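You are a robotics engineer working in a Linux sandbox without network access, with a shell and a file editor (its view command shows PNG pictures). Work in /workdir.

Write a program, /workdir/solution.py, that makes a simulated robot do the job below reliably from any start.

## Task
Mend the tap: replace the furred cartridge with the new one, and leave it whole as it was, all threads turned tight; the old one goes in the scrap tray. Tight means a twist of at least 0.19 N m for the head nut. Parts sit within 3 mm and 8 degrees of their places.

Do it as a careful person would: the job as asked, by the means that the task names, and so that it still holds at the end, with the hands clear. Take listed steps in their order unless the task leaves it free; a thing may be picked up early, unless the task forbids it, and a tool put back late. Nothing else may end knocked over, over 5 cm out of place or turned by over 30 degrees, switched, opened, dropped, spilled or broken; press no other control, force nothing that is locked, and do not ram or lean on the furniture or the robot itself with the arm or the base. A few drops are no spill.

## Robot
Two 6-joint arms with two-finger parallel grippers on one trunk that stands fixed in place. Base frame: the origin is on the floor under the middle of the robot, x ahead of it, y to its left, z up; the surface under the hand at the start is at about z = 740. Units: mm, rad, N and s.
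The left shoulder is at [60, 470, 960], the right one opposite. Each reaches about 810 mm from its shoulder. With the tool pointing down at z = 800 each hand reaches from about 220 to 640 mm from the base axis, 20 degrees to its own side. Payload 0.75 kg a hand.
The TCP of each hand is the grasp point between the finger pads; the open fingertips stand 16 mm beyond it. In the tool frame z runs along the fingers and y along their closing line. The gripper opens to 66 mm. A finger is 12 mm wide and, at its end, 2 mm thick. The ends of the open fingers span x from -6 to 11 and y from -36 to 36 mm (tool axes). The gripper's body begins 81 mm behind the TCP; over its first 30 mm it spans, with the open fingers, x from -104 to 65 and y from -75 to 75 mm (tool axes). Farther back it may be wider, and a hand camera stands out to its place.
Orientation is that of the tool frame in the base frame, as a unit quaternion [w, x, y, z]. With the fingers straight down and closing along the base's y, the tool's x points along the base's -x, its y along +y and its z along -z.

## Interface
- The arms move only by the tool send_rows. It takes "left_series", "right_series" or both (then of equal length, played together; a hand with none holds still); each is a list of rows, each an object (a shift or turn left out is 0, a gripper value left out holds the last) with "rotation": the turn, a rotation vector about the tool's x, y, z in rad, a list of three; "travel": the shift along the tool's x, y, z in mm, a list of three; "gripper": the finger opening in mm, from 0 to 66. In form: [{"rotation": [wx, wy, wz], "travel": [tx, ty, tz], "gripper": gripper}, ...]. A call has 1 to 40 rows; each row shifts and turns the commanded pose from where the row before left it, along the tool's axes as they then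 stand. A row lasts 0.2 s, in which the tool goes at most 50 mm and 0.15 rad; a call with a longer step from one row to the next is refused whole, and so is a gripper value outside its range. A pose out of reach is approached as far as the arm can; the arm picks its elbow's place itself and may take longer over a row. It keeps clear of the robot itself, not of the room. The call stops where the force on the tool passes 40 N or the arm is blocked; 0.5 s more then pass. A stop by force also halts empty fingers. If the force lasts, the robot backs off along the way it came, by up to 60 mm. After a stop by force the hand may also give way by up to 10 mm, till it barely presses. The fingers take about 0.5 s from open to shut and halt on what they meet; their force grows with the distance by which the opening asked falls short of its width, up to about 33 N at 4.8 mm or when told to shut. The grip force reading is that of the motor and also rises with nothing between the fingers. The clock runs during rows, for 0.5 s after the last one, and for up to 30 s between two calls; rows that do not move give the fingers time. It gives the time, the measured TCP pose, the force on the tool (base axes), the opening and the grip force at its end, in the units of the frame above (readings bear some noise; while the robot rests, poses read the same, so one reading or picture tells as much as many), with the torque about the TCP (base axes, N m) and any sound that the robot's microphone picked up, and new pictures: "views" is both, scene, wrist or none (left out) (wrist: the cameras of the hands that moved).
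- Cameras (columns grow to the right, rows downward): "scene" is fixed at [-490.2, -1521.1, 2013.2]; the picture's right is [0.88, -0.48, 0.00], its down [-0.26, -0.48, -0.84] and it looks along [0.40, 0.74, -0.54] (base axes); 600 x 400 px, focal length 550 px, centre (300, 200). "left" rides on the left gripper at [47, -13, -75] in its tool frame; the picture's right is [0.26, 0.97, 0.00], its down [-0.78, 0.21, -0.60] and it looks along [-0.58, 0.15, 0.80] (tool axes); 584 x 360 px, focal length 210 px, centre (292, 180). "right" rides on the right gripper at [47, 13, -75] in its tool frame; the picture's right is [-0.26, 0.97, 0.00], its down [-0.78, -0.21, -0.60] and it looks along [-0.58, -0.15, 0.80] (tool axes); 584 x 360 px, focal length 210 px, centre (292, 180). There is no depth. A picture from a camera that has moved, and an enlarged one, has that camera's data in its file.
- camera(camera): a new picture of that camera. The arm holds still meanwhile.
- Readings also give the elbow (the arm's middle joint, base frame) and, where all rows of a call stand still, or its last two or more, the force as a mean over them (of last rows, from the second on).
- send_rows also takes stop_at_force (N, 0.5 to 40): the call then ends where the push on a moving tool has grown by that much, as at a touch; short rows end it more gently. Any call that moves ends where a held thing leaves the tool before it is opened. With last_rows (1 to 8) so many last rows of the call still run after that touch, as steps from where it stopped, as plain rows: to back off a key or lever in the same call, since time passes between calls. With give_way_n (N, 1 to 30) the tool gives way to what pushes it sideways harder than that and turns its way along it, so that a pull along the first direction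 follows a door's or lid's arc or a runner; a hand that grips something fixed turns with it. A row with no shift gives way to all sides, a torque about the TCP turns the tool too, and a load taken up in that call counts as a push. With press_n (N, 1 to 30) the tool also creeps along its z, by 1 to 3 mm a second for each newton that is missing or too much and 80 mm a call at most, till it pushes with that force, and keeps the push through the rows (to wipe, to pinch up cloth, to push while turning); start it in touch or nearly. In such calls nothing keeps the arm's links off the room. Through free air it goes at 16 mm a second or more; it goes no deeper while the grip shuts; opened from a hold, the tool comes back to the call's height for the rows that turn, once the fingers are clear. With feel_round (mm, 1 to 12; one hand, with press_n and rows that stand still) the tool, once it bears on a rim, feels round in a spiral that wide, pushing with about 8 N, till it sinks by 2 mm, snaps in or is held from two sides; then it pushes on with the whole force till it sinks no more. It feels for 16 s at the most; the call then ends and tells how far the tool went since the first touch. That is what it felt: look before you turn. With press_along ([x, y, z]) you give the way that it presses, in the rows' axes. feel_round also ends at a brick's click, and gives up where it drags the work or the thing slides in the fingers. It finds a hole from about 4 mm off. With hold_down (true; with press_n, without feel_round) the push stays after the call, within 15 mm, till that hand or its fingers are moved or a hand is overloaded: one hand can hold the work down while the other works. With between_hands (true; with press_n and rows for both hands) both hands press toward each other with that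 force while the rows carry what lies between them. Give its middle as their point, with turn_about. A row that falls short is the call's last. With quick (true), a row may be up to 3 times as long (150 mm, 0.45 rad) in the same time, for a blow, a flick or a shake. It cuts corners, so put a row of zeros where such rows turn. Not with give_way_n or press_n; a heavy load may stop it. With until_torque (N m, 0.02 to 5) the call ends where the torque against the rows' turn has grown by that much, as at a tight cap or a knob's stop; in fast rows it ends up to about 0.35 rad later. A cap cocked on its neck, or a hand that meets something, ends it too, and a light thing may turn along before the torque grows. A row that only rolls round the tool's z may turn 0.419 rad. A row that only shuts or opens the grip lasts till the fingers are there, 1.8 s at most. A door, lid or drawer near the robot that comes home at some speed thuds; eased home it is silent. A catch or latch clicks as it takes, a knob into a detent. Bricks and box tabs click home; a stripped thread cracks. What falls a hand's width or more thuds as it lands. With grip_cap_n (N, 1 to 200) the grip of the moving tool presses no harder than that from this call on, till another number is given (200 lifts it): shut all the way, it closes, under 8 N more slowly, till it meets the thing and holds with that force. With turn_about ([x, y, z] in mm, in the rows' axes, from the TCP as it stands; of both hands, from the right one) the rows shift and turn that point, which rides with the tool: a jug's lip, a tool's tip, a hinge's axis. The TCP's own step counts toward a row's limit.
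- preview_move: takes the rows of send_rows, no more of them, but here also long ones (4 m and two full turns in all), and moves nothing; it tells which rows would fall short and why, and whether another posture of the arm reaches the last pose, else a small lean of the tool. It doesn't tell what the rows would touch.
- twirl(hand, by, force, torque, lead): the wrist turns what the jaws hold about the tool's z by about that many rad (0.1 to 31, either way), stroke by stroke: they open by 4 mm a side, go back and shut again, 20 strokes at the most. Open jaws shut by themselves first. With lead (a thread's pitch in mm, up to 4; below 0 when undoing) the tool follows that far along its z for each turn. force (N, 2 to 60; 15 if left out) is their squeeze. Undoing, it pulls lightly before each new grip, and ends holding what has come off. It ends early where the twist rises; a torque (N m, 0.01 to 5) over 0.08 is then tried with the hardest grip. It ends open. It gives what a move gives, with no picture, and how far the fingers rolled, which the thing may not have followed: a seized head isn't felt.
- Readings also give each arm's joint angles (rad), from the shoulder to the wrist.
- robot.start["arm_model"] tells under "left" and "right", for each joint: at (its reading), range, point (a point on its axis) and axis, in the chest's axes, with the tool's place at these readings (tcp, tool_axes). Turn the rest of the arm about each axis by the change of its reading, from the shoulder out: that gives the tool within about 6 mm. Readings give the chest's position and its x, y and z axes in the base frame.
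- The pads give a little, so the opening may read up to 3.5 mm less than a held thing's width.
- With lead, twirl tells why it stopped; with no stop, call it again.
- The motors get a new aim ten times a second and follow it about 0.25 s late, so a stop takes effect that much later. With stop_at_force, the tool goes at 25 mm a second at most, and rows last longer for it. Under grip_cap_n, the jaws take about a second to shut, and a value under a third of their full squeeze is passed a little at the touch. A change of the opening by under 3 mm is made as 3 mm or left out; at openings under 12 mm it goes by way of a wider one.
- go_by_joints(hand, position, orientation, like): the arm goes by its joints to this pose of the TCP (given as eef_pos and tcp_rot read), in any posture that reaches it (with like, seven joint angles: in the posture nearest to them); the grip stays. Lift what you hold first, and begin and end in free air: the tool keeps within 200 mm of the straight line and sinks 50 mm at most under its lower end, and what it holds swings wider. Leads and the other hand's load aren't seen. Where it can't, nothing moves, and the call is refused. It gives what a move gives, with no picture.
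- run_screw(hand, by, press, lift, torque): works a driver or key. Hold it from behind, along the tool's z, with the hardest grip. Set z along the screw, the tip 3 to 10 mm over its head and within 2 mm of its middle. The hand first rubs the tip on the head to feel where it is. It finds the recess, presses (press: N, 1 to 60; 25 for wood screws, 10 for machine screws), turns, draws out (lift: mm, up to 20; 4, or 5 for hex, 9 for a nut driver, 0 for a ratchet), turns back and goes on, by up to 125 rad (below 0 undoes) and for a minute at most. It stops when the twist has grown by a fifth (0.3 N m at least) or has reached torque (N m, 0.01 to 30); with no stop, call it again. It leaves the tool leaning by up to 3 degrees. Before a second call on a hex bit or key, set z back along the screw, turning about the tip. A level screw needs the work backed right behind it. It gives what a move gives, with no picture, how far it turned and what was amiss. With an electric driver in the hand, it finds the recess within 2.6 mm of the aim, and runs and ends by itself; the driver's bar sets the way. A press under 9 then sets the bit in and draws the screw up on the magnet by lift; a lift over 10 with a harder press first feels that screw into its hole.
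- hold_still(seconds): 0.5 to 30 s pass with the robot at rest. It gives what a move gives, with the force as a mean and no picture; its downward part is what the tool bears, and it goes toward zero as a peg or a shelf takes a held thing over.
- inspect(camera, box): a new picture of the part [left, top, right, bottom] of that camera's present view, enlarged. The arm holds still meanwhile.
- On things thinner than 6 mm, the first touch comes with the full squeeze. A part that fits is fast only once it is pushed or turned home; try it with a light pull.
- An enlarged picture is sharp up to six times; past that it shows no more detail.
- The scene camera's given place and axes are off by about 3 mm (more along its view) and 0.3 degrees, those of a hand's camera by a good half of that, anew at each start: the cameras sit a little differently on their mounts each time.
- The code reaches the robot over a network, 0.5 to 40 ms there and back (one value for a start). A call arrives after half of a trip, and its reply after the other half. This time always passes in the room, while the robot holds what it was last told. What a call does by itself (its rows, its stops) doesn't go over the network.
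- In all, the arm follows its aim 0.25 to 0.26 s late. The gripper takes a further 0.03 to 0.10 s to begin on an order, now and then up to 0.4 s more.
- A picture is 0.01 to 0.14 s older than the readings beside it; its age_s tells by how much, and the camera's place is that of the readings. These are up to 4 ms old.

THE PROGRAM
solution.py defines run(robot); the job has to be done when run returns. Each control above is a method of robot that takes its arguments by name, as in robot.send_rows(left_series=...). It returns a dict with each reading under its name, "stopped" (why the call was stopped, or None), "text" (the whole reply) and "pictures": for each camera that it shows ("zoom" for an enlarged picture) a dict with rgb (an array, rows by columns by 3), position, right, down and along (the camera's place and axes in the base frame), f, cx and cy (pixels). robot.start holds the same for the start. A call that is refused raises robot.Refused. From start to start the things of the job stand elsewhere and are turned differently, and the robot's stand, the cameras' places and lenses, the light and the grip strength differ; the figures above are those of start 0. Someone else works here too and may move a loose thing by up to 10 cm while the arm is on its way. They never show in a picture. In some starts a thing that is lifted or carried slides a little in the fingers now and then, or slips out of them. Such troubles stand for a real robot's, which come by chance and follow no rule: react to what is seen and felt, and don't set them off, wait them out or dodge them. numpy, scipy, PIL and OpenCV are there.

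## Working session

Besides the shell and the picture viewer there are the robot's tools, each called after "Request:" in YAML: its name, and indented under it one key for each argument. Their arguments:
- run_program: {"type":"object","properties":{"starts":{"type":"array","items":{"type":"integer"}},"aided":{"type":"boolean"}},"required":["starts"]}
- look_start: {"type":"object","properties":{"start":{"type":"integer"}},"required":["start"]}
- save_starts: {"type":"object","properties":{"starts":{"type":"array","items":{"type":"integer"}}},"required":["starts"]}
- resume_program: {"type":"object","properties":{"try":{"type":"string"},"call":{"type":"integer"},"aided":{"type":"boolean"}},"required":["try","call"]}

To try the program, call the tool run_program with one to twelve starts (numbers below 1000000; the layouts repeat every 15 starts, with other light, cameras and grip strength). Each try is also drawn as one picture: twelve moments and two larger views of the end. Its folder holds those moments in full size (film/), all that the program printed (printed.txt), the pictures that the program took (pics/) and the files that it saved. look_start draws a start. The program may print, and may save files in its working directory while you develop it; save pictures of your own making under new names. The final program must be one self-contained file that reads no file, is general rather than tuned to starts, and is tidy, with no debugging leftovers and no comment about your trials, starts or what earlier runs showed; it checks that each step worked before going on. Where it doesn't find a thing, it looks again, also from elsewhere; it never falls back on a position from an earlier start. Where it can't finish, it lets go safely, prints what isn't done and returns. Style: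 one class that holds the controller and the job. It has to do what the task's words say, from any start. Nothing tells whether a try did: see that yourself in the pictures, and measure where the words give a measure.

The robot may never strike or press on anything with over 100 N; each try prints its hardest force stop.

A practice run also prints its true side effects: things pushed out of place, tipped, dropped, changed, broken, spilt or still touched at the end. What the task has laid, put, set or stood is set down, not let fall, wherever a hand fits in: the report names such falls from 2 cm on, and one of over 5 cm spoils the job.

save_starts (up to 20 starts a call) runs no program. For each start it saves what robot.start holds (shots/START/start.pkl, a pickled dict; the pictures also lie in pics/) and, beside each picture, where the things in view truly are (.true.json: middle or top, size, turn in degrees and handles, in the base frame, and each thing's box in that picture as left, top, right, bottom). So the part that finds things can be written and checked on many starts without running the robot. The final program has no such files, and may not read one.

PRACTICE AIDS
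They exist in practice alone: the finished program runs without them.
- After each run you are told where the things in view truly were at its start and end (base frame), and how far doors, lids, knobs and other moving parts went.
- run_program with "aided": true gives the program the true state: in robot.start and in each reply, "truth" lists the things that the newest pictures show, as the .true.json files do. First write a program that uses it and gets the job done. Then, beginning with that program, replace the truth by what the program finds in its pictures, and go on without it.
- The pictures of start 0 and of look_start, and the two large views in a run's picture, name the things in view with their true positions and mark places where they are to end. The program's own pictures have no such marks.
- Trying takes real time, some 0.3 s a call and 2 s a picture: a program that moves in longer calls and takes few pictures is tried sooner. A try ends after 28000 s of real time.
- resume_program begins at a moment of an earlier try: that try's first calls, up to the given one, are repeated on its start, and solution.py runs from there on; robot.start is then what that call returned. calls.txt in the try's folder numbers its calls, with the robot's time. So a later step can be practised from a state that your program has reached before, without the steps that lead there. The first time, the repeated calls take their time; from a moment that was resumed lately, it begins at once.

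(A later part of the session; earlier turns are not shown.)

```bash
cd /workdir && ls && cat core.py
```

```text
__pycache__
an1.py
an2.py
an3.py
an4.py
cal.py
core.py
dbg.py
dev.py
kin.py
mont.py
pics
runs
shots
solution.py
start0
vis.py
from types import SimpleNamespace

import cv2
import numpy as np
from scipy.spatial.transform import Rotation

UP = np.array([0., 0., 1.])
JOINTS = [0, 1, 3, 4, 5, 6]
TABLE_Z = 740.
FRICTION = np.array([6., 13., 11., 4., 4., 5.5]) * 1e-3


# ---------------------------------------------------------------- geometry

def rotm(v):
    angle = np.linalg.norm(v)
    if angle < 1e-12:
        return np.eye(3)
    x, y, z = np.asarray(v) / angle
    k = np.array([[0, -z, y], [z, 0, -x], [-y, x, 0]])
    return np.eye(3) + np.sin(angle) * k + (1 - np.cos(angle)) * k @ k


def rotv(rot):
    return Rotation.from_matrix(rot).as_rotvec()


def frame(position, rot):
    pose = np.eye(4)
    u, _, vt = np.linalg.svd(rot)
    pose[:3, :3], pose[:3, 3] = u @ vt, position
    return pose


def inverse(pose):
    out = np.eye(4)
    out[:3, :3] = pose[:3, :3].T
    out[:3, 3] = -out[:3, :3] @ pose[:3, 3]
    return out


def apply(pose, points):
    return np.asarray(points, float) @ pose[:3, :3].T + pose[:3, 3]


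def nudged(pose, step):
    """The pose shifted by step[:3] and turned about its own origin by step[3:]."""
    out = pose.copy()
    out[:3, 3] += step[:3]
    if len(step) > 3:
        out[:3, :3] = rotm(step[3:]) @ pose[:3, :3]
    return out


def between(start, end):
    return np.r_[end[:3, 3] - start[:3, 3], rotv(end[:3, :3] @ start[:3, :3].T)]


def tool_frame(position, heading, lean=0.):
    """Fingers down with a level closing line; the camera looks, and the fingers lean, along heading."""
    return frame(position, rotm(UP * heading) @ rotm([0, -lean, 0]) @ np.diag([-1., 1., -1.]))


def forward(arm, q):
    """Tool pose in the base frame and its Jacobian."""
    rot, shift = np.eye(3), np.zeros(3)
    axes, points = np.zeros((6, 3)), np.zeros((6, 3))
    for i in range(6):
        axes[i], points[i] = rot @ arm.axes[i], rot @ arm.points[i] + shift
        rot = rot @ rotm(arm.axes[i] * (q[i] - arm.at[i]))
        shift = points[i] - rot @ arm.points[i]
    pose = np.eye(4)
    pose[:3, :3], pose[:3, 3] = rot, shift
    pose = pose @ arm.tool
    return pose, np.vstack([np.cross(axes, pose[:3, 3] - points).T, axes.T])


def true_tool(arm, q, x=None):
    """Tool pose in the tap's frame for the joint readings q, under the calibration x."""
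    x = arm.x if x is None else x
    q = q + x[0:6] + x[6:12]
    a, b, c = np.cumsum(q[[1, 2, 4]])
    q[[1, 2, 4]] += x[12:15] * [.5 * np.sin(a) + .5 * np.sin(b + .2), np.sin(b + .2), np.sin(c + .2)]
    pose, jacobian = forward(arm, q)
    rot = rotm(x[18:21])
    pose[:3, :3], pose[:3, 3] = rot @ pose[:3, :3], rot @ (pose[:3, 3] - arm.points[1]) + x[15:18]
    return pose, np.vstack([rot @ jacobian[:3], rot @ jacobian[3:]])


def true_camera(arm, q, x=None):
    x = arm.x if x is None else x
    return true_tool(arm, q, x)[0] @ nudged(arm.mount, x[21:27])


def solve(arm, goal, q):
    """Joint readings at which the tool truly has the goal pose, and what is left of the error."""
    weight = np.array([1, 1, 1, 200, 200, 200.])
    for _ in range(60):
        pose, jacobian = true_tool(arm, q)
        error, jacobian = between(pose, goal) * weight, jacobian * weight[:, None]
        if np.linalg.norm(error) < .02:
            break
        step = np.linalg.solve(jacobian.T @ jacobian + 4 * np.eye(6), jacobian.T @ error)
        q = np.clip(q + step / max(1, np.abs(step).max() / .3), *arm.limits)
    return q, np.linalg.norm(error)


# ------------------------------------------------------------------ vision

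def camera_frame(picture):
    return frame(picture["position"], np.array([picture["right"], picture["down"], picture["along"]]).T)


def project(picture, camera, points):
    local = (np.asarray(points, float) - camera[:3, 3]) @ camera[:3, :3]
    return local[..., :2] / np.maximum(local[..., 2:], 1.) * picture["f"] + [picture["cx"] - .5, picture["cy"] - .5]


def back_project(picture, camera, pixels, height):
    flat = (np.asarray(pixels, float) - [picture["cx"] - .5, picture["cy"] - .5]) / picture["f"]
    ray = flat @ camera[:3, :2].T + camera[:3, 2]
    return camera[:3, 3] + ray * (height - camera[2, 3]) / ray[..., 2:]


def sample(picture, pixels):
    """Colours at the pixels (an array of rows by columns by 2), and which of them lie in the picture."""
    if "smooth" not in picture:
        picture["smooth"] = cv2.GaussianBlur(picture["rgb"].astype(np.float32), (0, 0), .8)
    image = picture["smooth"]
    u, v = np.moveaxis(np.clip(pixels, -9, 9999).astype(np.float32), -1, 0)
    inside = (u > 0) & (v > 0) & (u < image.shape[1] - 1) & (v < image.shape[0] - 1)
    return cv2.remap(image, u, v, cv2.INTER_LINEAR, borderMode=cv2.BORDER_REPLICATE), inside


def ramp(x, low, high):
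    return np.clip((x - low) / (high - low), 0, 1)


def warmth(c):
    return np.log((c[..., 0] + 6) / (c[..., 2] + 6))


def light(c):
    return c.mean(-1) + 2


def wood(c):
    return ramp(warmth(c), .2, .45)


def blue(c):
    return ramp(warmth(c), -.1, -.3)


def grey(c):
    return ramp(np.abs(warmth(c)), .4, .22)


def brass(c):
    return ramp(warmth(c), .25, .45) * ramp(c[..., 1] / (c[..., 0] + 1), .7, .78)


EDGES = {
    "plate": lambda i, o: blue(i) * wood(o) * ramp(warmth(o) - warmth(i), .3, 1.6),
    "holder": lambda i, o: grey(i) * wood(o) * ramp(warmth(o) - warmth(i), .2, 1.),
    "screw": lambda i, o: blue(o) * ramp(light(i) / light(o), 1.1, 2.5) * ramp(warmth(i), -.45, -.25),
    "hole": lambda i, o: grey(o) * ramp(light(o) / light(i), 1.1, 3.),
    "dot": lambda i, o: ramp(warmth(i), -.3, -.6) * ramp(warmth(o) - warmth(i), .2, 1.3),
    "flange": lambda i, o: brass(i) * ramp(light(i) / light(o), 1.1, 2.5),
}


def circle(centre, radius, count=24):
    """Points of a level circle and their outward directions."""
    angle = (np.arange(count) + .5) * 2 * np.pi / count
    out = np.c_[np.cos(angle), np.sin(angle), 0 * angle]
    return np.asarray(centre, float) + radius * out, out


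def block(centre, half, height, eye, bevel=0.):
    """Outline, as seen from eye, of a block that lies on the table."""
    points, outs = [], []
    for axis, sign in ((0, 1), (0, -1), (1, 1), (1, -1)):
        out = np.eye(3)[axis] * sign
        along = np.cross(UP, out)
        edge = np.r_[centre, 0.] + out * (half[axis] - bevel)
        edge[2] = bevel if (eye - edge) @ out > bevel else height - bevel
        rim = np.cross(along, eye - edge)
        edge += bevel * rim * np.sign(rim @ out) / np.linalg.norm(rim)
        steps = np.arange(4 - half[1 - axis], half[1 - axis] - 3, 5.)
        points.append(edge + steps[:, None] * along)
        outs.append(np.tile(out, (len(steps), 1)))
    return np.vstack(points), np.vstack(outs)


def find_edges(picture, camera, kind, points, outs, reach):
    """Looks up to reach mm across an outline for its edge: points, image places, normals and errors."""
    depth = (points - camera[:3, 3]) @ camera[:3, 2]
    points, outs = points[depth > 30], outs[depth > 30]
    if not len(points):
        return None
    scale = picture["f"] / depth[depth > 30].mean()
    span, w = min(int(reach * scale) + 1, 120), 3 if scale > 1.5 else 2
    pixels = project(picture, camera, points)
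    along = project(picture, camera, points + .1 * np.cross(UP, outs)) - pixels
    normal = along[:, ::-1] * [1, -1] / (np.linalg.norm(along, axis=1)[:, None] + 1e-12)
    normal *= np.sign(((project(picture, camera, points + .1 * outs) - pixels) * normal).sum(1))[:, None]
    colours, inside = sample(picture, pixels[:, None] + normal[:, None] * np.arange(-span - w - 1, span + w + 2)[:, None])
    n, rows = 2 * span + 1, np.arange(len(points))
    inner = (colours[:, :n] + colours[:, 1:n + 1]) / 2
    outer = (colours[:, -n - 1:-1] + colours[:, -n:]) / 2
    contrast = (inner - outer) / (np.linalg.norm(inner - outer, axis=-1, keepdims=True) + 1e-6)
    slope = ((colours[:, w:w + n] - colours[:, w + 2:w + 2 + n]) * contrast).sum(-1)
    score = EDGES[kind](inner, outer) * inside[:, :n] * inside[:, -n:]
    best = (np.sqrt(score) * np.maximum(slope, 0)).argmax(1)
    near = colours[rows[:, None], best[:, None] + np.arange(2 * w + 3)]
    slope = np.maximum((-np.diff(near, axis=1) * contrast[rows, best][:, None]).sum(-1), 0)
    slope = np.maximum(slope - .3 * slope.max(1, keepdims=True), 0)
    offset = best - span + slope @ (np.arange(2 * w + 2) - w - .5) / (slope.sum(1) + 1e-9)
    ok = score[rows, best] > .12
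    places = (pixels + normal * offset[:, None] - [picture["cx"] - .5, picture["cy"] - .5]) / picture["f"]
    error = np.hypot(.15 * scale, .25) / picture["f"]
    return points[ok], places[ok], normal[ok], np.full(ok.sum(), error)


def fit_camera(pictures, outlines, prior, spread, start=None, reach=12.):
    """The camera pose that lays the outlines on the pictures' edges, under a Gaussian prior."""
    camera = prior if start is None else start
    belief = np.linalg.inv(spread)
    information, good = np.zeros((6, 6)), 0
    for step in [r for r in (12., 8., 5., 3.) if r <= reach] + [2., 1.5, 1.]:
        found = [find_edges(picture, camera, *outline, step) for outline in outlines(camera[:3, 3]) for picture in pictures]
        found = [edges for edges in found if edges is not None and len(edges[0])]
        if not found:
            return prior, spread, 0
        points, places, normals, errors = map(np.concatenate, zip(*found))
        loose = 2 * max(1., step / 1.5)
        for _ in range(4):
            lever = points - camera[:3, 3]
            local = lever @ camera[:3, :3]
            flat = local[:, :2] / local[:, 2:]
            miss = ((flat - places) * normals).sum(1) / errors
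            pull = np.c_[normals, -(flat * normals).sum(1)] @ camera[:3, :3].T / (local[:, 2] * errors)[:, None]
            jacobian = np.c_[-pull, np.cross(pull, lever)]
            weight = (loose * (1 + (miss / loose) ** 2)) ** -2
            information = jacobian.T @ (jacobian * weight[:, None])
            gradient = jacobian.T @ (weight * miss) + belief @ between(prior, camera)
            camera = nudged(camera, -np.linalg.solve(information + belief, gradient))
        good = int((np.abs(miss) < 2).sum())
    return camera, np.linalg.inv(information + belief), good


def top_view(picture, camera, low, high, height, cell):
    """The picture as seen from straight above on a level plane; rows run along x, columns along y."""
    x, y = np.meshgrid(np.arange(low[0], high[0], cell), np.arange(low[1], high[1], cell), indexing="ij")
    return sample(picture, project(picture, camera, np.dstack([x, y, np.full(x.shape, height)])))


def correlate(image, kernel):
    return cv2.filter2D(image.astype(np.float32), -1, kernel.astype(np.float32), borderType=cv2.BORDER_CONSTANT)


def plate_scores(picture, camera, low, high, cell=2.5):
    """For each place on the table, how well a blue plate on bare wood fits there."""
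    colours, inside = top_view(picture, camera, low, high, 8., cell)
    x, y = np.abs(np.mgrid[-70:70.1:cell, -80:80.1:cell])
    plate = (x < 50) & (y < 60)
    score = correlate(blue(colours) * inside, plate * 2. - 1) + correlate(wood(colours) * inside, .3 - plate * .8)
    return score / plate.sum()


class Core:
    def __init__(self, robot):
        self.robot = robot
        self.now = dict(robot.start)
        self.left, self.right = self.make_arm("left"), self.make_arm("right")
        self.cap_on = self.spare_in_holder = True

    # ------------------------------------------------------------ the arms

    def make_arm(self, name):
        start = self.robot.start
        model = start["arm_model"][name]
        chest = frame(start["chest position"], np.array(start["chest axes"]).T)
        axes = np.array(model["axis"])[JOINTS] @ chest[:3, :3].T
        arm = SimpleNamespace(
            name=name, at=np.array(model["at"])[JOINTS], axes=axes / np.linalg.norm(axes, axis=1)[:, None],
            points=apply(chest, np.array(model["point"])[JOINTS]),
            tool=chest @ frame(model["tcp"], np.array(model["tool_axes"]).T),
            limits=np.array(model["range"])[JOINTS].T + [[.12], [-.12]], sag=np.zeros(6))
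        self.read(arm)
        arm.command, arm.q_seen = arm.q.copy(), arm.q.copy()
        arm.mount = inverse(forward(arm, arm.q)[0]) @ camera_frame(start["pictures"][name])
        arm.x = np.zeros(27)
        arm.x[15:18] = arm.points[1] - UP * TABLE_Z
        arm.slop = np.array([1.5, 1.5, 2, 3, 3, 3]) * 1e-3
        arm.cov = np.diag(np.r_[.02, .02, .025, .06, .04, .07, arm.slop, .01, .01, .01,
                                12, 12, 3, .002, .002, .03, 1.5, 1.5, 1.5, .003, .003, .003] ** 2)
        return arm

    def read(self, arm):
        """Joint angles that agree best with the joint and the pose readings."""
        w, x, y, z = self.now[arm.name + "_tcp_rot"]
        pose = frame(self.now[arm.name + "_eef_pos"], Rotation.from_quat([x, y, z, w]).as_matrix())
        q = np.array(self.now[arm.name + "_joint angles"])[JOINTS]
        at, jacobian = forward(arm, q)
        weight = np.array([.12, .12, .12, 8e-4, 8e-4, 8e-4]) ** -2
        arm.q = q + np.linalg.solve(jacobian.T * weight @ jacobian + np.eye(6) / 6e-4 ** 2,
                                    jacobian.T * weight @ between(at, pose))
        arm.gap = self.now[arm.name + "_finger_gap"]
        arm.force = np.array(self.now[arm.name + "_wrist_force"])

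    def call(self, control, **arguments):
        reply = getattr(self.robot, control)(**arguments)
        self.now.update(reply)
        self.read(self.left)
        self.read(self.right)
        return reply

    def pose(self, arm):
        return true_tool(arm, arm.q)[0]

    def send(self, arm, commands, rest=0, gripper=None, **options):
        """Sends joint commands as rows; returns why the arm was stopped, if it was."""
        rows, last = [], forward(arm, arm.command)[0]
        for command in commands:
            pose = forward(arm, command)[0]
            step = inverse(last) @ pose
            rows.append({"travel": step[:3, 3].tolist(), "rotation": rotv(step[:3, :3]).tolist()})
            last, arm.command = pose, command
        rows += [{} for _ in range(rest)]
        if gripper is not None:
            rows[0]["gripper"] = float(gripper)
        for first in range(0, len(rows), 40):
            stopped = self.call("send_rows", **{arm.name + "_series": rows[first:first + 40]}, **options)["stopped"]
            if stopped:
                arm.command = arm.q + arm.sag
                return stopped
        return None

    def follow(self, arm, path, **options):
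        """Runs along joint waypoints, each joint's command leading by that joint's friction."""
        path = np.array(path)
        steps = np.diff(np.vstack([arm.q, path]), axis=0)
        lead, leads = np.clip((arm.command - arm.q - arm.sag) / FRICTION, -1, 1), []
        for k in range(len(path)):
            ahead = steps[k:k + 3].sum(0)
            lead = np.where(np.abs(ahead) > 8e-4, np.sign(ahead), lead * .5)
            leads.append(lead)
        start = arm.q.copy()
        stopped = self.send(arm, path + arm.sag + FRICTION * leads, **options)
        if not stopped:
            moved = (np.abs(lead) == 1) & (np.abs(path[-1] - start) > 8e-4)
            arm.sag += np.clip((path[-1] - arm.q) * moved * .7, -.012, .012)
        return stopped

    def line(self, arm, goal, step):
        """Joint waypoints along the straight line to the goal pose, slow at both ends."""
        start = self.pose(arm)
        way = between(start, goal)
        count = int(max(np.linalg.norm(way[:3]) / step, np.linalg.norm(way[3:]) / .09) * 1.25) + 1
        q, path = arm.q, []
        for t in np.arange(1, count + 1) / count:
            q, error = solve(arm, nudged(start, way * (t - .25 * np.sin(2 * np.pi * t) / (2 * np.pi) * 1.)), q)
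            if error > 1:
                raise RuntimeError("the %s arm cannot reach %s" % (arm.name, goal[:3, 3].round()))
            path.append(q)
        return path

    def move(self, arm, goal, step=25., within=None, **options):
        stopped = self.follow(arm, self.line(arm, goal, step), **options)
        if within and not stopped:
            self.settle(arm, goal, within)
        return stopped

    def settle(self, arm, goal, within):
        for _ in range(8):
            error = between(self.pose(arm), goal)
            if np.linalg.norm(error * [1, 1, .5, 40, 40, 10]) < within:
                break
            self.follow(arm, [solve(arm, goal, arm.q)[0]])
        return between(self.pose(arm), goal)

    def grip(self, arm, opening, **options):
        self.send(arm, [], rest=1, gripper=opening, **options)
        return arm.gap

    # ------------------------------------------------------------- looking

    def outlines(self, eye):
        screws = [circle((38 * a, 48 * b, 9.3), 4.25, 12) for a in (1, -1) for b in (1, -1)]
        found = [("plate", *block((0, 0), (49.8, 59.8), 8.1, eye, 1.4)),
                 ("screw", *map(np.vstack, zip(*screws))),
                 ("holder", *block((50, -159.9), (21.9, 49.9), 21.8, eye)),
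                 ("hole", *circle((50, -185, 21.8), 12.75))]
        if self.cap_on:
            found.append(("dot", *circle((0, 0, 182.4), 6.9)))
        if self.spare_in_holder:
            found.append(("flange", *circle((50, -135, 49.5), 15.45)))
        return found

    def enlarge(self, arm, points, margin=6):
        """An enlarged picture of that part of the arm's view which holds the points."""
        whole = self.robot.start["pictures"][arm.name]
        size = np.array(whole["rgb"].shape[1::-1])
        pixels = np.clip(project(whole, true_camera(arm, arm.q), points), 0, size)
        low, high = pixels.min(0) - margin, pixels.max(0) + margin
        box = np.clip(((high - low) / size).max(), 1 / 6, 1) * size
        corner = np.clip((low + high - box) / 2, 0, size - box)
        box = [int(round(v)) for v in (*corner, *(corner + box))]
        return self.call("inspect", camera=arm.name, box=box)["pictures"]["zoom"]

    def camera_jacobian(self, arm, x):
        camera = true_camera(arm, arm.q, x)
        return camera, np.array([between(camera, true_camera(arm, arm.q, x + 1e-5 * e)) for e in np.eye(27)]).T / 1e-5

    def sight(self, arm, pictures=None, search=False):
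        """Takes the tap's fixed outlines as landmarks and improves the arm's calibration by them."""
        if pictures is None:
            marks = np.vstack([outline[1] for outline in self.outlines(true_camera(arm, arm.q)[:3, 3])])
            pictures = [self.enlarge(arm, marks, 30 if search else 6)]
        keep = np.ones(27)
        keep[6:12] = np.exp(-np.abs(arm.q - arm.q_seen).sum() / 1.5)
        arm.x, arm.cov, arm.q_seen = arm.x * keep, arm.cov * np.outer(keep, keep), arm.q.copy()
        arm.cov[6:12, 6:12] += np.diag((1 - keep[6:12] ** 2) * arm.slop ** 2)
        noise = np.diag(np.array([.1, .1, .1, 5e-4, 5e-4, 5e-4]) ** 2)
        prior, jacobian = self.camera_jacobian(arm, arm.x)
        spread = jacobian @ arm.cov @ jacobian.T + noise
        start = prior
        if search:
            score = plate_scores(pictures[0], prior, (-150, -150), (150, 150))
            start = nudged(prior, np.r_[150 - 2.5 * np.array(np.unravel_index(score.argmax(), score.shape)), 0])
        camera, left_over, good = fit_camera(pictures, self.outlines, prior, spread, start, 12 if search else 5)
        self.note(arm, pictures, prior, camera, good)
        if good < 40:
            return good
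        x = arm.x
        for _ in range(3):
            at, jacobian = self.camera_jacobian(arm, x)
            spread = jacobian @ arm.cov @ jacobian.T + noise
            gain = arm.cov @ jacobian.T @ np.linalg.inv(spread)
            x = arm.x + gain @ (between(at, camera) + jacobian @ (x - arm.x))
        left_over = np.linalg.inv(np.linalg.inv(left_over) + np.linalg.inv(spread) * .05)
        arm.x, arm.cov = x, arm.cov - gain @ (spread - left_over) @ gain.T
        return good

    def note(self, *a):
        pass

    def find_tap(self):
        low, high, total = np.array([150., -400.]), np.array([750., 400.]), 0
        for name, picture in self.robot.start["pictures"].items():
            score = plate_scores(picture, nudged(camera_frame(picture), -UP * TABLE_Z), low, high)
            total = total + cv2.GaussianBlur(cv2.dilate(np.maximum(score, 0), np.ones((5, 5))), (0, 0), 4)
        place = low + 2.5 * np.array(np.unravel_index(total.argmax(), total.shape))
        for arm in (self.left, self.right):
            arm.x[15:17] = arm.points[1, :2] - place
        return place, total.max()

    def bearing(self, arm, point):
        way = np.asarray(point)[:2] - arm.x[15:17]
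        return np.arctan2(way[1], way[0])
```

```bash
cd /workdir && cat dbg.py && cat solution.py && cat mont.py && ls runs runs/* | head -100
```

```text
import pickle,os,sys,json,numpy as np,cv2
from core import *
np.set_printoptions(precision=2,suppress=True,linewidth=200)
def overlay(pic,cam,outs,reach=1.):
    im=pic['rgb'][:,:,::-1].copy()
    for k,P,N in outs:
        for a in project(pic,cam,P):
            if np.abs(a).max()<2000: cv2.circle(im,tuple(np.round(a*16).astype(int)),12,(0,0,255),-1,cv2.LINE_AA,4)
        f=find_edges(pic,cam,k,P,N,reach) if k in EDGES else None
        if f is not None:
            for a in project(pic,cam,f[0]): cv2.circle(im,tuple(np.round(a*16).astype(int)),14,(0,255,0),-1,cv2.LINE_AA,4)
    return im
class Debug:
    ncall=0; nimg=0; verbose=True
    def call(s,control,**kw):
        r=super().call(control,**kw); s.ncall+=1
        if not hasattr(s,'trace'): s.trace=[]
        s.trace.append(dict(n=s.ncall,control=control,kw=kw,r={k:v for k,v in r.items() if k!='pictures'},ql=s.left.q.copy(),qr=s.right.q.copy(),cl=s.left.command.copy(),cr=s.right.command.copy(),xl=s.left.x.copy(),xr=s.right.x.copy(),sl=s.left.sag.copy(),sr=s.right.sag.copy()))
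        if r.get('stopped'): print('   STOP',s.ncall,control,r['stopped'])
        extra=[l for l in r['text'].split('\n') if not l.startswith(('left','right','time','chest','stopped')) and 'times;' not in l and l.strip()]
        if extra and control not in('inspect','camera'): print('   TEXT',s.ncall,extra)
        return r
    def img(s,im,tag):
        s.nimg+=1; os.makedirs('dbg',exist_ok=True); cv2.imwrite(f'dbg/{s.ncall:04d}_{s.nimg:03d}_{tag}.jpg',im,[1,92])
    def note(s,arm,pics,prior,cam,good):
        tool=true_tool(arm,arm.q)[0]; d=between(tool,cam@inverse(prior)@tool)
        print(f'   sight#{s.ncall} {arm.name[0]} at {tool[:3,3]} good={good} shift={d[:3]} rot={np.degrees(d[3:])}')
        s.img(overlay(pics[-1],cam,s.outlines(cam[:3,3])),'sight')
    def show(s,arm,tag='',goal=None):
        P=s.pose(arm); n=s.now
        e='' if goal is None else f' err={between(goal,P)[:3]} {np.degrees(between(goal,P)[3:])}'
        print(f"#{s.ncall} t={n['time']:.0f} {tag} {arm.name[0]} p={P[:3,3]} z={np.degrees(P[:2,2])}{e} F={arm.force} T={n[arm.name+'_torque']} gap={arm.gap} ff={n[arm.name+'_finger_force']}")
    def checkpoint(s,name):
        d={k:v for k,v in s.__dict__.items() if k not in('robot','trace')}; d['start']=s.robot.start; d['ncall']=s.ncall; d['nimg']=s.nimg
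        pickle.dump(d,open(f'ck_{name}.pkl','wb')); print('CHECKPOINT',name,s.ncall)
    def dump(s): pickle.dump(dict(trace=getattr(s,'trace',[]),left=s.left,right=s.right),open('trace.pkl','wb'))
    @classmethod
    def restore(c,robot,path):
        s=c.__new__(c); d=pickle.load(open(path,'rb')); robot.start=d.pop('start'); s.__dict__.update(d); s.robot=robot; return s
import sys,os; sys.path.insert(0,'/workdir')
from dbg import *
class J(Debug,Core): pass
def run(robot):
    s=J(robot); rng=np.random.default_rng(0)
    np.set_printoptions(precision=1)
    try:
        s.find_tap()
        L,R=s.left,s.right; arm=R
        s.move(L,tool_frame(np.r_[L.x[15:17]+[200,-150],300],-.5))
        b=s.bearing(arm,[0,0])
        s.move(arm,tool_frame([-10,-60,220],b,.1),rest=1)
        q0=arm.q.copy(); c0=q0+np.array([0,-11,8,0,-5,1])*1e-3
        def pr(t): print(t,'c',(arm.command-q0)*1e3,'q',(arm.q-q0)*1e3,'lag',(arm.command-arm.q)*1e3)
        sg=np.array([1,1,-1,1,1,1]); k=np.array([1,1.5,1.5,1,1,1])*1e-3
        for i in list(range(0,14))+list(range(14,-15,-1)):
            s.send(arm,[c0+sg*k*i*1.5]); pr('stair')
        for amp in list(np.arange(.6,2.1,.15))+list(-np.arange(.6,2.1,.15)):
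            c=arm.q+c0-q0; s.send(arm,[c]); qa=arm.q.copy()
            s.send(arm,[c+sg*FRICTION*amp,c]); print('pulse',round(amp,2),(arm.q-qa)*sg*1e3)
        for t in range(10):
            tg=rng.normal(size=6)*.006
            s.send(arm,[c0+tg+sg*FRICTION*a*(-1)**i for i,a in enumerate(np.linspace(2.2,.6,12))]+[c0+tg]); print('dither',(arm.q-q0-tg)*1e3)
        for t in range(10):
            tg=rng.normal(size=6)*.006
            s.send(arm,[c0+tg+sg*(FRICTION-a*.03) for a in (1.5,2,2,1.5,1,.5,0)]); print('approach',(arm.q-q0-tg)*1e3)
    finally: s.dump()
import sys
from PIL import Image, ImageDraw
def mont(out, files, cols=3, scale=1.0):
    ims=[Image.open(f).convert('RGB') for f in files]
    w=int(max(i.width for i in ims)*scale); h=int(max(i.height for i in ims)*scale)
    rows=(len(ims)+cols-1)//cols
    W=Image.new('RGB',(w*cols,h*rows))
    for k,(i,f) in enumerate(zip(ims,files)):
        if scale!=1: i=i.resize((int(i.width*scale),int(i.height*scale)),Image.LANCZOS)
        d=ImageDraw.Draw(i); d.rectangle([0,0,150,12],fill=(0,0,0)); d.text((2,0),f.split('/')[-1][:24],fill=(255,255,0))
        W.paste(i,(w*(k%cols),h*(k//cols)))
    W.save(out)
if __name__=='__main__':
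    mont(sys.argv[1], sys.argv[4:], int(sys.argv[2]), float(sys.argv[3]))
runs:
002_start1
003_start1
004_start0
005_start1
005_start11
005_start14
005_start4
005_start5
006_start2
006_start4
007_start4

runs/002_start1:
calls.txt
film
film.png
pics
printed.txt
solution.py

runs/003_start1:
calls.txt
film
film.png
log.pkl
pics
printed.txt
solution.py

runs/004_start0:
calls.txt
film
film.png
log.pkl
pics
printed.txt
solution.py

runs/005_start1:
calls.txt
film
film.png
log.pkl
pics
printed.txt
solution.py

runs/005_start11:
calls.txt
film
film.png
log.pkl
pics
printed.txt
solution.py

runs/005_start14:
calls.txt
film
film.png
log.pkl
pics
printed.txt
solution.py

runs/005_start4:
calls.txt
film
film.png
log.pkl
pics
printed.txt
solution.py

runs/005_start5:
calls.txt
film
film.png
log.pkl
pics
printed.txt
solution.py

runs/006_start2:
calls.txt
dbg
film
film.png
pics
printed.txt
solution.py
trace.pkl

runs/006_start4:
calls.txt
dbg
film
film.png
pics
```

View /workdir/start0/pics/000_scene.png

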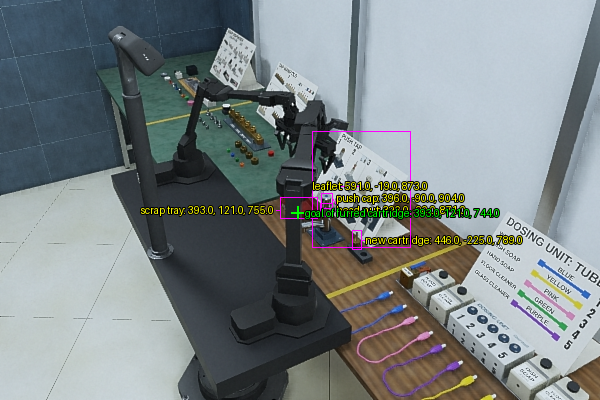

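```bash
cd /workdir && ls runs/006_start4/dbg runs/006_start4/pics pics | head -80; cat runs/006_start4/solution.py; cat runs/006_start4/printed.txt | head -80
```

```text
pics:

runs/006_start4/dbg:
0003_001_sight.jpg
0005_002_sight.jpg
0007_003_sight.jpg
0009_004_sight.jpg
0011_005_sight.jpg
0013_006_sight.jpg
0015_007_sight.jpg
0021_008_sight.jpg
0027_009_sight.jpg
0033_010_sight.jpg
0039_011_sight.jpg
0045_012_sight.jpg
0051_013_sight.jpg
0054_014_sight.jpg
0056_015_sight.jpg
0058_016_sight.jpg
0060_017_sight.jpg
0062_018_sight.jpg
0064_019_sight.jpg
0066_020_sight.jpg
0072_021_sight.jpg
0078_022_sight.jpg
0084_023_sight.jpg
0090_024_sight.jpg
0096_025_sight.jpg
0102_026_sight.jpg

runs/006_start4/pics:
000_left.json
000_left.png
000_right.json
000_right.png
000_scene.json
000_scene.png
004_zoom.json
004_zoom.png
006_zoom.json
006_zoom.png
009_zoom.json
009_zoom.png
011_zoom.json
011_zoom.png
014_zoom.json
014_zoom.png
016_zoom.json
016_zoom.png
019_zoom.json
019_zoom.png
025_zoom.json
025_zoom.png
032_zoom.json
032_zoom.png
039_zoom.json
039_zoom.png
045_zoom.json
045_zoom.png
052_zoom.json
052_zoom.png
059_zoom.json
059_zoom.png
063_zoom.json
063_zoom.png
065_zoom.json
065_zoom.png
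068_zoom.json
068_zoom.png
070_zoom.json
070_zoom.png
073_zoom.json
073_zoom.png
075_zoom.json
075_zoom.png
078_zoom.json
078_zoom.png
084_zoom.json
084_zoom.png
091_zoom.json
import sys,os; sys.path.insert(0,'/workdir')
from dbg import *
class J(Debug,Core): pass
def run(robot):
    s=J(robot); rng=np.random.default_rng(0)
    try:
        print(s.find_tap())
        L,R=s.left,s.right
        s.move(L,tool_frame(np.r_[L.x[15:17]+[200,-150],300],-.5))
        for arm,sg in ((R,1),(L,-1)):
            b=s.bearing(arm,[0,0]); u=np.array([np.cos(b),np.sin(b),0]); far=np.linalg.norm(arm.x[15:17])
            back=max(50,far-530)
            first=True
            for bk,z,dh,lean in ((back,260,-.5*sg,0),(back,250,.6*sg,0),(back,250,-1.3*sg,0),(back-20,240,0,.15),(back+60,230,0,.35),(back+40,280,-.6*sg,-.1),(back,240,0,0)):
                g=tool_frame(-u*bk+UP*z,b+dh,lean); s.move(arm,g,rest=1); s.show(arm,'move',g)
                s.sight(arm,search=first); first=False
                print('      x',(arm.x[:15]*1000).round(0),arm.x[15:18],(arm.x[18:21]*1000).round(0),arm.x[21:24],arm.x[24:]*1000)
            for k in range(6):
                g2=nudged(g,rng.normal(size=3)*[6,6,6]); s.move(arm,g2); s.show(arm,'mv',g2)
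                for i in range(4):
                    s.follow(arm,[solve(arm,g2,arm.q)[0]]); print('    ',between(g2,s.pose(arm))[:3],((solve(arm,g2,arm.q)[0]-arm.q)*1000).round(1),(arm.sag*1000).round(0))
                s.sight(arm)
            s.move(arm,tool_frame(np.r_[arm.x[15:17]+[200,150*sg],300],.5*sg))
    finally: s.dump()
(array([382.5, -47.5]), np.float64(1.776778224540538))
#2 t=5 move r p=[-30.88 -39.01 256.16] z=[-0.28 -0.63] err=[-0.55  0.74 -3.84] [-0.63  0.28  0.05] F=[ -6.5 -10.1  -4.4] T=[0.0, -0.07, -0.08] gap=65.9 ff=0.0
   sight#3 r at [-30.88 -39.01 256.16] good=195 shift=[-17.02   1.91   0.38] rot=[ 1.77 -2.28  1.33]
      x [  8.  -3.   1. -13. -46.   2.   0.  -0.   0.  -0.  -0.   0.  -1.   0.   0.] [-337.04 -433.09  218.9 ] [-0. -0. 17.] [ 0.28 -0.05  0.21] [-0.13 -0.34  0.03]
#4 t=9 move r p=[-28.36 -41.37 249.26] z=[-0.07 -0.34] err=[ 1.98 -1.63 -0.74] [-0.34  0.07 -0.06] F=[-8.5 -9.8 -3.5] T=[0.04, -0.13, -0.07] gap=65.9 ff=0.0
   sight#5 r at [-28.37 -41.4  249.26] good=124 shift=[-1.76 -1.85  0.6 ] rot=[0.16 0.14 0.01]
      x [  4.  -3.   1. -11. -44. -10.   0.  -0.  -0.   1.   0.  -0.  -2.   0.   0.] [-341.03 -431.51  218.81] [-0. -0.  9.] [0.22 1.88 0.31] [-0.03 -1.7  -0.35]
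#6 t=15 move r p=[-30.12 -39.15 249.54] z=[0.21 0.16] err=[ 0.21  0.59 -0.46] [ 0.16 -0.21 -0.15] F=[-1.3 -2.2 -0.5] T=[0.0, 0.08, 0.05] gap=65.9 ff=0.0
   sight#7 r at [-30.   -39.18 249.35] good=194 shift=[ 0.09 -0.6  -0.23] rot=[-0.1  -0.08 -0.  ]
      x [  3.  -1.  -1. -12. -43. -12.  -0.  -0.   0.  -1.   0.  -0.  -1.  -0.   0.] [-342.51 -431.05  218.87] [-0. -0.  7.] [0.04 1.71 0.32] [-0.44 -2.22 -0.33]
#8 t=20 move r p=[-17.85 -25.41 237.02] z=[5.17 6.69] err=[ 0.35 -1.56 -2.98] [-0.13  0.01  0.15] F=[ 2.7  3.8 -0.9] T=[0.03, -0.09, -0.07] gap=65.9 ff=0.1
   sight#9 r at [-17.89 -25.31 237.06] good=151 shift=[-0.23 -0.02  0.09] rot=[-0.    0.   -0.01]
      x [  3.  -2.   0. -12. -44. -13.   0.  -0.   0.  -0.   0.   0.  -1.   0.   0.] [-342.76 -430.7   219.  ] [-0. -0.  6.] [0.03 1.75 0.18] [-0.46 -2.21 -0.33]
#10 t=22 move r p=[-67.2  -88.12 233.68] z=[12.43 16.14] err=[-0.47 -0.67  3.68] [ 0.52 -0.59  0.15] F=[5.5 6.8 0.8] T=[-0.13, 0.05, -0.04] gap=65.9 ff=0.0
   sight#11 r at [-67.14 -88.1  233.68] good=152 shift=[-0.4  -0.08  0.46] rot=[-0.06 -0.05 -0.06]
      x [  1.  -2.   0. -12. -45. -18.   0.  -0.  -0.  -0.   1.   1.   1.   0.   2.] [-344.93 -429.47  219.58] [-0. -0.  3.] [0.01 1.72 0.01] [-0.43 -2.27 -0.34]
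#12 t=25 move r p=[-53.95 -71.08 280.99] z=[-5.57 -1.93] err=[0.65 0.47 0.99] [-0.15  0.13 -0.2 ] F=[-8.7 -9.4 -4.7] T=[0.1, -0.09, 0.03] gap=65.9 ff=0.1
   sight#13 r at [-53.89 -71.01 280.91] good=172 shift=[ 0.36  0.37 -0.24] rot=[ 0.03 -0.02 -0.01]
      x [  1.  -1.   1. -12. -47. -17.   0.   0.  -0.   0.  -1.   0.   0.   0.   2.] [-344.73 -429.86  219.94] [-0. -0.  3.] [-0.06  1.77 -0.35] [-0.41 -2.25 -0.36]
#14 t=27 move r p=[-29.92 -38.23 237.79] z=[ 0.1  -0.48] err=[ 0.41  1.52 -2.21] [-0.48 -0.1   0.14] F=[-8.2 -9.6 -2.7] T=[-0.04, 0.11, -0.08] gap=65.9 ff=0.0
   sight#15 r at [-29.97 -38.31 237.85] good=191 shift=[ 0.02  0.08 -0.21] rot=[-0.03 -0.01  0.04]
      x [  2.  -1.   1. -12. -47. -17.   0.   1.  -0.  -0.  -0.  -0.   1.   0.   2.] [-344.66 -429.83  219.88] [-0. -0.  3.] [-0.09  1.74 -0.38] [-0.38 -2.16 -0.36]
#16 t=28 mv r p=[-29.19 -40.48 245.3 ] z=[0.09 0.24] err=[0.39 0.06 1.46] [ 0.24 -0.09  0.02] F=[ 4.   4.7 -2.1] T=[0.05, -0.13, -0.01] gap=65.9 ff=0.0
     [ 0.44 -0.51  0.68] [ 1.9  0.6  1.3 -1.4 -1.8 -0.2] [  2. -11.   1.   4.  -7.   0.]
     [-0.01  0.94 -0.72] [-1.2 -2.4  1.6  0.   1.6 -0.6] [  1. -11.   3.   4.  -6.   0.]
     [0.14 0.48 0.09] [-1.4  0.8 -1.1  2.5  3.5 -0.7] [ -0. -11.   2.   4.  -4.   0.]
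     [0.81 0.3  0.88] [ 1.5 -0.9  4.4 -1.5 -0.9 -1. ] [  1. -11.   5.   3.  -4.   0.]
   sight#21 r at [-28.77 -40.24 244.73] good=188 shift=[-0.   -0.01  0.04] rot=[0.01 0.   0.02]
#22 t=32 mv r p=[-29.32 -42.57 241.43] z=[ 0.03 -0.02] err=[ 0.38  0.4  -0.73] [-0.02 -0.03 -0.01] F=[ 8.5 12.1  2.1] T=[-0.02, 0.06, -0.08] gap=65.9 ff=0.0
     [-0.85 -2.07  1.27] [  0.6   8.7 -10.2   1.8   1.1  -0.2] [ 1. -7. -1.  3. -3. -0.]
     [-0.07 -0.14  0.96] [ 0.1 -1.1  5.  -0.  -6.2 -0.4] [ 1. -7.  2.  3. -7. -0.]
     [ 0.52  1.   -1.14] [ 0.4 -0.5 -3.1 -2.2  8.7 -0.2] [ 1. -8.  0.  3. -1. -0.]
     [ 0.56 -0.08  2.83] [ 0.2 -0.4 10.1  1.9 -9.1 -0.3] [ 1. -8.  7.  5. -8. -0.]
   sight#27 r at [-29.14 -43.04 245.01] good=186 shift=[ 0.09 -0.01  0.13] rot=[ 0.03  0.   -0.05]
#28 t=36 mv r p=[-23.04 -34.22 234.62] z=[-0.11  0.01] err=[-0.53 -0.16 -1.16] [ 0.01  0.11 -0.13] F=[-8.6 -9.2 -2.3] T=[-0.14, 0.04, 0.01] gap=65.9 ff=0.1
     [ 0.76  1.04 -0.7 ] [-0.3 -5.6  7.2  0.4 -1.4  1.2] [  1. -11.   8.   4.  -6.   1.]
     [ 0.47 -0.36 -1.1 ] [ 0.2 -2.1 -0.1  2.5  0.1 -4.4] [  1. -13.   8.   4.  -6.  -2.]
     [0.49 0.07 0.03] [ 0.5 -0.1  0.2  0.3  1.6 -0.7] [  1. -13.   8.   4.  -6.  -3.]
     [-0.03  0.17  0.11] [ 0.4  1.2 -1.7 -1.8  2.4  1.8] [  1. -13.   8.   4.  -5.  -3.]
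   sight#33 r at [-22.54 -33.9  235.89] good=190 shift=[-0.12  0.12 -0.02] rot=[-0.    0.02  0.09]
#34 t=40 mv r p=[-39.17 -41.68 240.43] z=[0.07 0.1 ] err=[-1.25  1.81  0.18] [ 0.1  -0.07  0.35] F=[ 8.5 10.5  1.9] T=[-0.05, 0.08, 0.07] gap=65.9 ff=0.1
     [-0.13 -2.65  0.28] [ 2.5  2.8 -3.8  1.7 -6.4 -3.4] [ -0. -11.   7.   4.  -8.  -4.]
     [-0.23  1.63  0.73] [-3.2  3.9 -4.   1.9 10.5  0. ] [-3. -9.  4.  5. -1. -4.]
     [ 0.45 -1.42 -0.18] [ 4.4 -0.7  0.4 -4.5 -4.7  4.1] [ 0. -9.  5.  2. -4. -4.]
     [ 0.32  1.87 -0.16] [-4.6 -0.8  0.7  6.8  7.5  4. ] [-3. -9.  5.  7.  1. -1.]
   sight#39 r at [-37.6  -41.64 240.11] good=192 shift=[-0.04 -0.07 -0.05] rot=[ 0.01  0.05 -0.07]
#40 t=44 mv r p=[-44.55 -42.4  231.8 ] z=[-0.11 -0.32] err=[-0.27 -1.34 -0.73] [-0.32  0.11 -0.12] F=[ 8.  10.3  1.7] T=[-0.09, 0.0, 0.08] gap=65.9 ff=0.0
     [-0.75  1.19  1.22] [-0.2  1.7  1.3 -6.2  1.1  2.9] [-3. -9.  4.  4. -0. -0.]
     [-1.66 -2.27 -2.51] [ -0.3   1.8 -11.4   1.1  -1.    1.8] [-3. -8. -4.  5. -1.  1.]
     [0.44 0.83 2.23] [ 0.1  1.   5.8 -1.  -1.8  0.3] [-3. -7. -0.  4. -2.  1.]
     [-0.26 -0.76 -2.7 ] [ 0.9  0.4 -9.7 -1.   7.3 -1.5] [-3. -7. -7.  3.  3.  1.]
   sight#45 r at [-44.54 -41.82 229.83] good=190 shift=[ 0.23  0.05 -0.02] rot=[ 0.01 -0.04 -0.02]
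#46 t=47 mv r p=[-31.67 -45.26 239.95] z=[ 0.08 -0.11] err=[ 3.06 -2.25  1.85] [-0.11 -0.08 -0.29] F=[-7.3 -9.7 -2.9] T=[0.06, 0.05, -0.09] gap=65.9 ff=0.0
     [-1.57  2.33 -0.5 ] [-5.2 -0.5 -0.9 -0.4  5.2 -3.9] [-1. -7. -3.  3.  1. -1.]
     [ 1.5  -1.72  1.91] [  5.4  -0.8   7.7  -2.  -10.4   4.6] [ 2. -7.  3.  3. -6.  3.]
     [-0.84  1.11 -1.99] [-3.3  1.  -8.3  1.5 10.9 -1. ] [-0. -7. -3.  4.  2.  2.]
     [-0.69  0.26  0.03] [-1.1  0.8 -1.3 -0.7  0.4 -2.1] [-1. -6. -4.  4.  2.  0.]
   sight#51 r at [-35.43 -42.76 238.15] good=189 shift=[ 0.05 -0.11 -0.13] rot=[-0.01  0.02  0.02]
#53 t=58 move l p=[-45.7   65.81 255.29] z=[-0.27  0.75] err=[-3.55 -1.81 -4.71] [ 0.75  0.27 -0.17] F=[-8.6 14.1 -4.6] T=[-0.12, 0.01, -0.12] gap=65.9 ff=0.0
   sight#54 l at [-45.7   65.81 255.29] good=101 shift=[-10.85  -8.26   2.08] rot=[ 0.93 -0.61  1.18]
      x [  6.  -2.  -1. -17.  12.  38.   0.  -0.  -0.  -0.   0.   0.  -0.  -0.  -0.] [-325.94  510.92  220.12] [  0.  -0. -14.] [-0.   -0.11 -0.08] [-0.12  0.03 -0.05]
#55 t=62 move l p=[-41.39  68.17 246.65] z=[-0.39  0.31] err=[ 0.76  0.55 -3.35] [0.31 0.39 0.54] F=[ 4.2 -5.7 -0.2] T=[-0.06, 0.03, 0.1] gap=65.9 ff=0.1
   sight#56 l at [-41.38  68.16 246.65] good=124 shift=[-2.5   0.53 -0.1 ] rot=[-0.16 -0.02  0.02]
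      x [  4.  -5.   5. -15.   8.  31.   0.   0.   0.   0.  -0.   0.  -1.   1.  -0.] [-329.65  510.48  220.16] [-0. -0. -9.] [-1.2  -1.62 -0.09] [-1.61 -0.34  0.3 ]
#57 t=68 move l p=[-39.25  67.82 250.12] z=[0.33 0.07] err=[2.89 0.2  0.12] [ 0.07 -0.33  0.09] F=[ 3.3 -3.5  0.3] T=[0.08, 0.01, -0.1] gap=65.9 ff=0.0
   sight#58 l at [-39.12  67.94 250.18] good=167 shift=[ 1.08  0.76 -0.15] rot=[ 0.04  0.1  -0.02]
      x [  5.  -3.   1. -14.  10.  35.  -1.   0.   0.   0.   0.  -1.  -1.   0.  -0.] [-327.62  512.76  220.14] [ -0.  -0. -11.] [-1.78 -1.93 -0.09] [-2.16 -0.01  0.4 ]
#59 t=73 move l p=[-32.96  51.81 236.2 ] z=[ 4.23 -6.61] err=[-1.39  1.16 -3.8 ] [ 0.67  0.29 -0.1 ] F=[ 2.6 -6.  -1.5] T=[-0.08, -0.01, 0.1] gap=65.9 ff=0.1
   sight#60 l at [-33.1   51.66 236.28] good=154 shift=[ 0.15 -0.44 -0.06] rot=[ 0.02 -0.12  0.  ]
      x [  4.  -0.  -5. -15.  13.  31.   0.   0.  -0.  -1.  -0.   0.  -1.  -1.  -1.] [-329.87  511.83  219.85] [-0. -0. -9.] [-1.88 -1.94  0.19] [-2.5   0.14  0.42]
#61 t=74 move l p=[-74.79 120.41 231.72] z=[ 10.36 -17.02] err=[-0.9   1.88  1.72] [-0.35  0.   -0.11] F=[ 5.2 -9.3  1. ] T=[0.12, 0.04, 0.06] gap=65.9 ff=0.0
   sight#62 l at [-74.82 120.49 231.77] good=149 shift=[-0.99 -0.19 -0.43] rot=[ 0.03 -0.06 -0.05]
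      x [  2.  -3.  -0. -15.  12.  25.   1.   0.   0.   0.  -0.  -0.  -1.  -0.  -2.] [-332.18  509.59  219.58] [-0.  0. -5.] [-1.88 -1.93  0.28] [-2.2   0.01  0.43]
#63 t=77 move l p=[-62.85 101.19 279.79] z=[-5.06  2.62] err=[ 0.46 -0.37 -0.21] [ 0.31 -0.17 -0.1 ] F=[-9.3 12.7 -4.7] T=[-0.04, -0.07, -0.08] gap=65.9 ff=0.2
   sight#64 l at [-62.58 101.42 279.83] good=56 shift=[-0.01  0.81  1.1 ] rot=[ 0.15 -0.11 -0.05]
      x [  3.  -3.  -0. -15.  13.  27.   0.  -1.  -1.  -2.   2.  -1.  -1.  -1.  -4.] [-331.49  509.93  219.41] [-0. -0. -6.] [-1.85 -1.9   0.35] [-2.53 -0.16  0.41]
#65 t=80 move l p=[-41.68  65.36 239.88] z=[ 0.37 -0.2 ] err=[ 0.47 -2.26 -0.12] [-0.2  -0.37 -0.2 ] F=[-7.1 10.  -3.1] T=[0.1, -0.02, 0.1] gap=65.9 ff=0.1
   sight#66 l at [-41.69  65.16 239.49] good=154 shift=[-0.08 -0.51 -0.68] rot=[-0.07  0.04  0.1 ]
      x [  3.  -3.  -0. -15.  13.  28.   0.   0.  -0.  -0.  -0.   1.  -1.  -2.  -4.] [-331.31  510.23  219.5 ] [-0.  0. -6.] [-1.92 -1.88  0.25] [-2.72 -0.41  0.41]
#67 t=81 mv l p=[-39.44  75.28 236.76] z=[-0.19  0.13] err=[ 0.24  1.41 -2.47] [0.13 0.19 0.14] F=[  8.8 -14.5   2.8] T=[0.09, -0.01, 0.09] gap=65.9 ff=0.0
```

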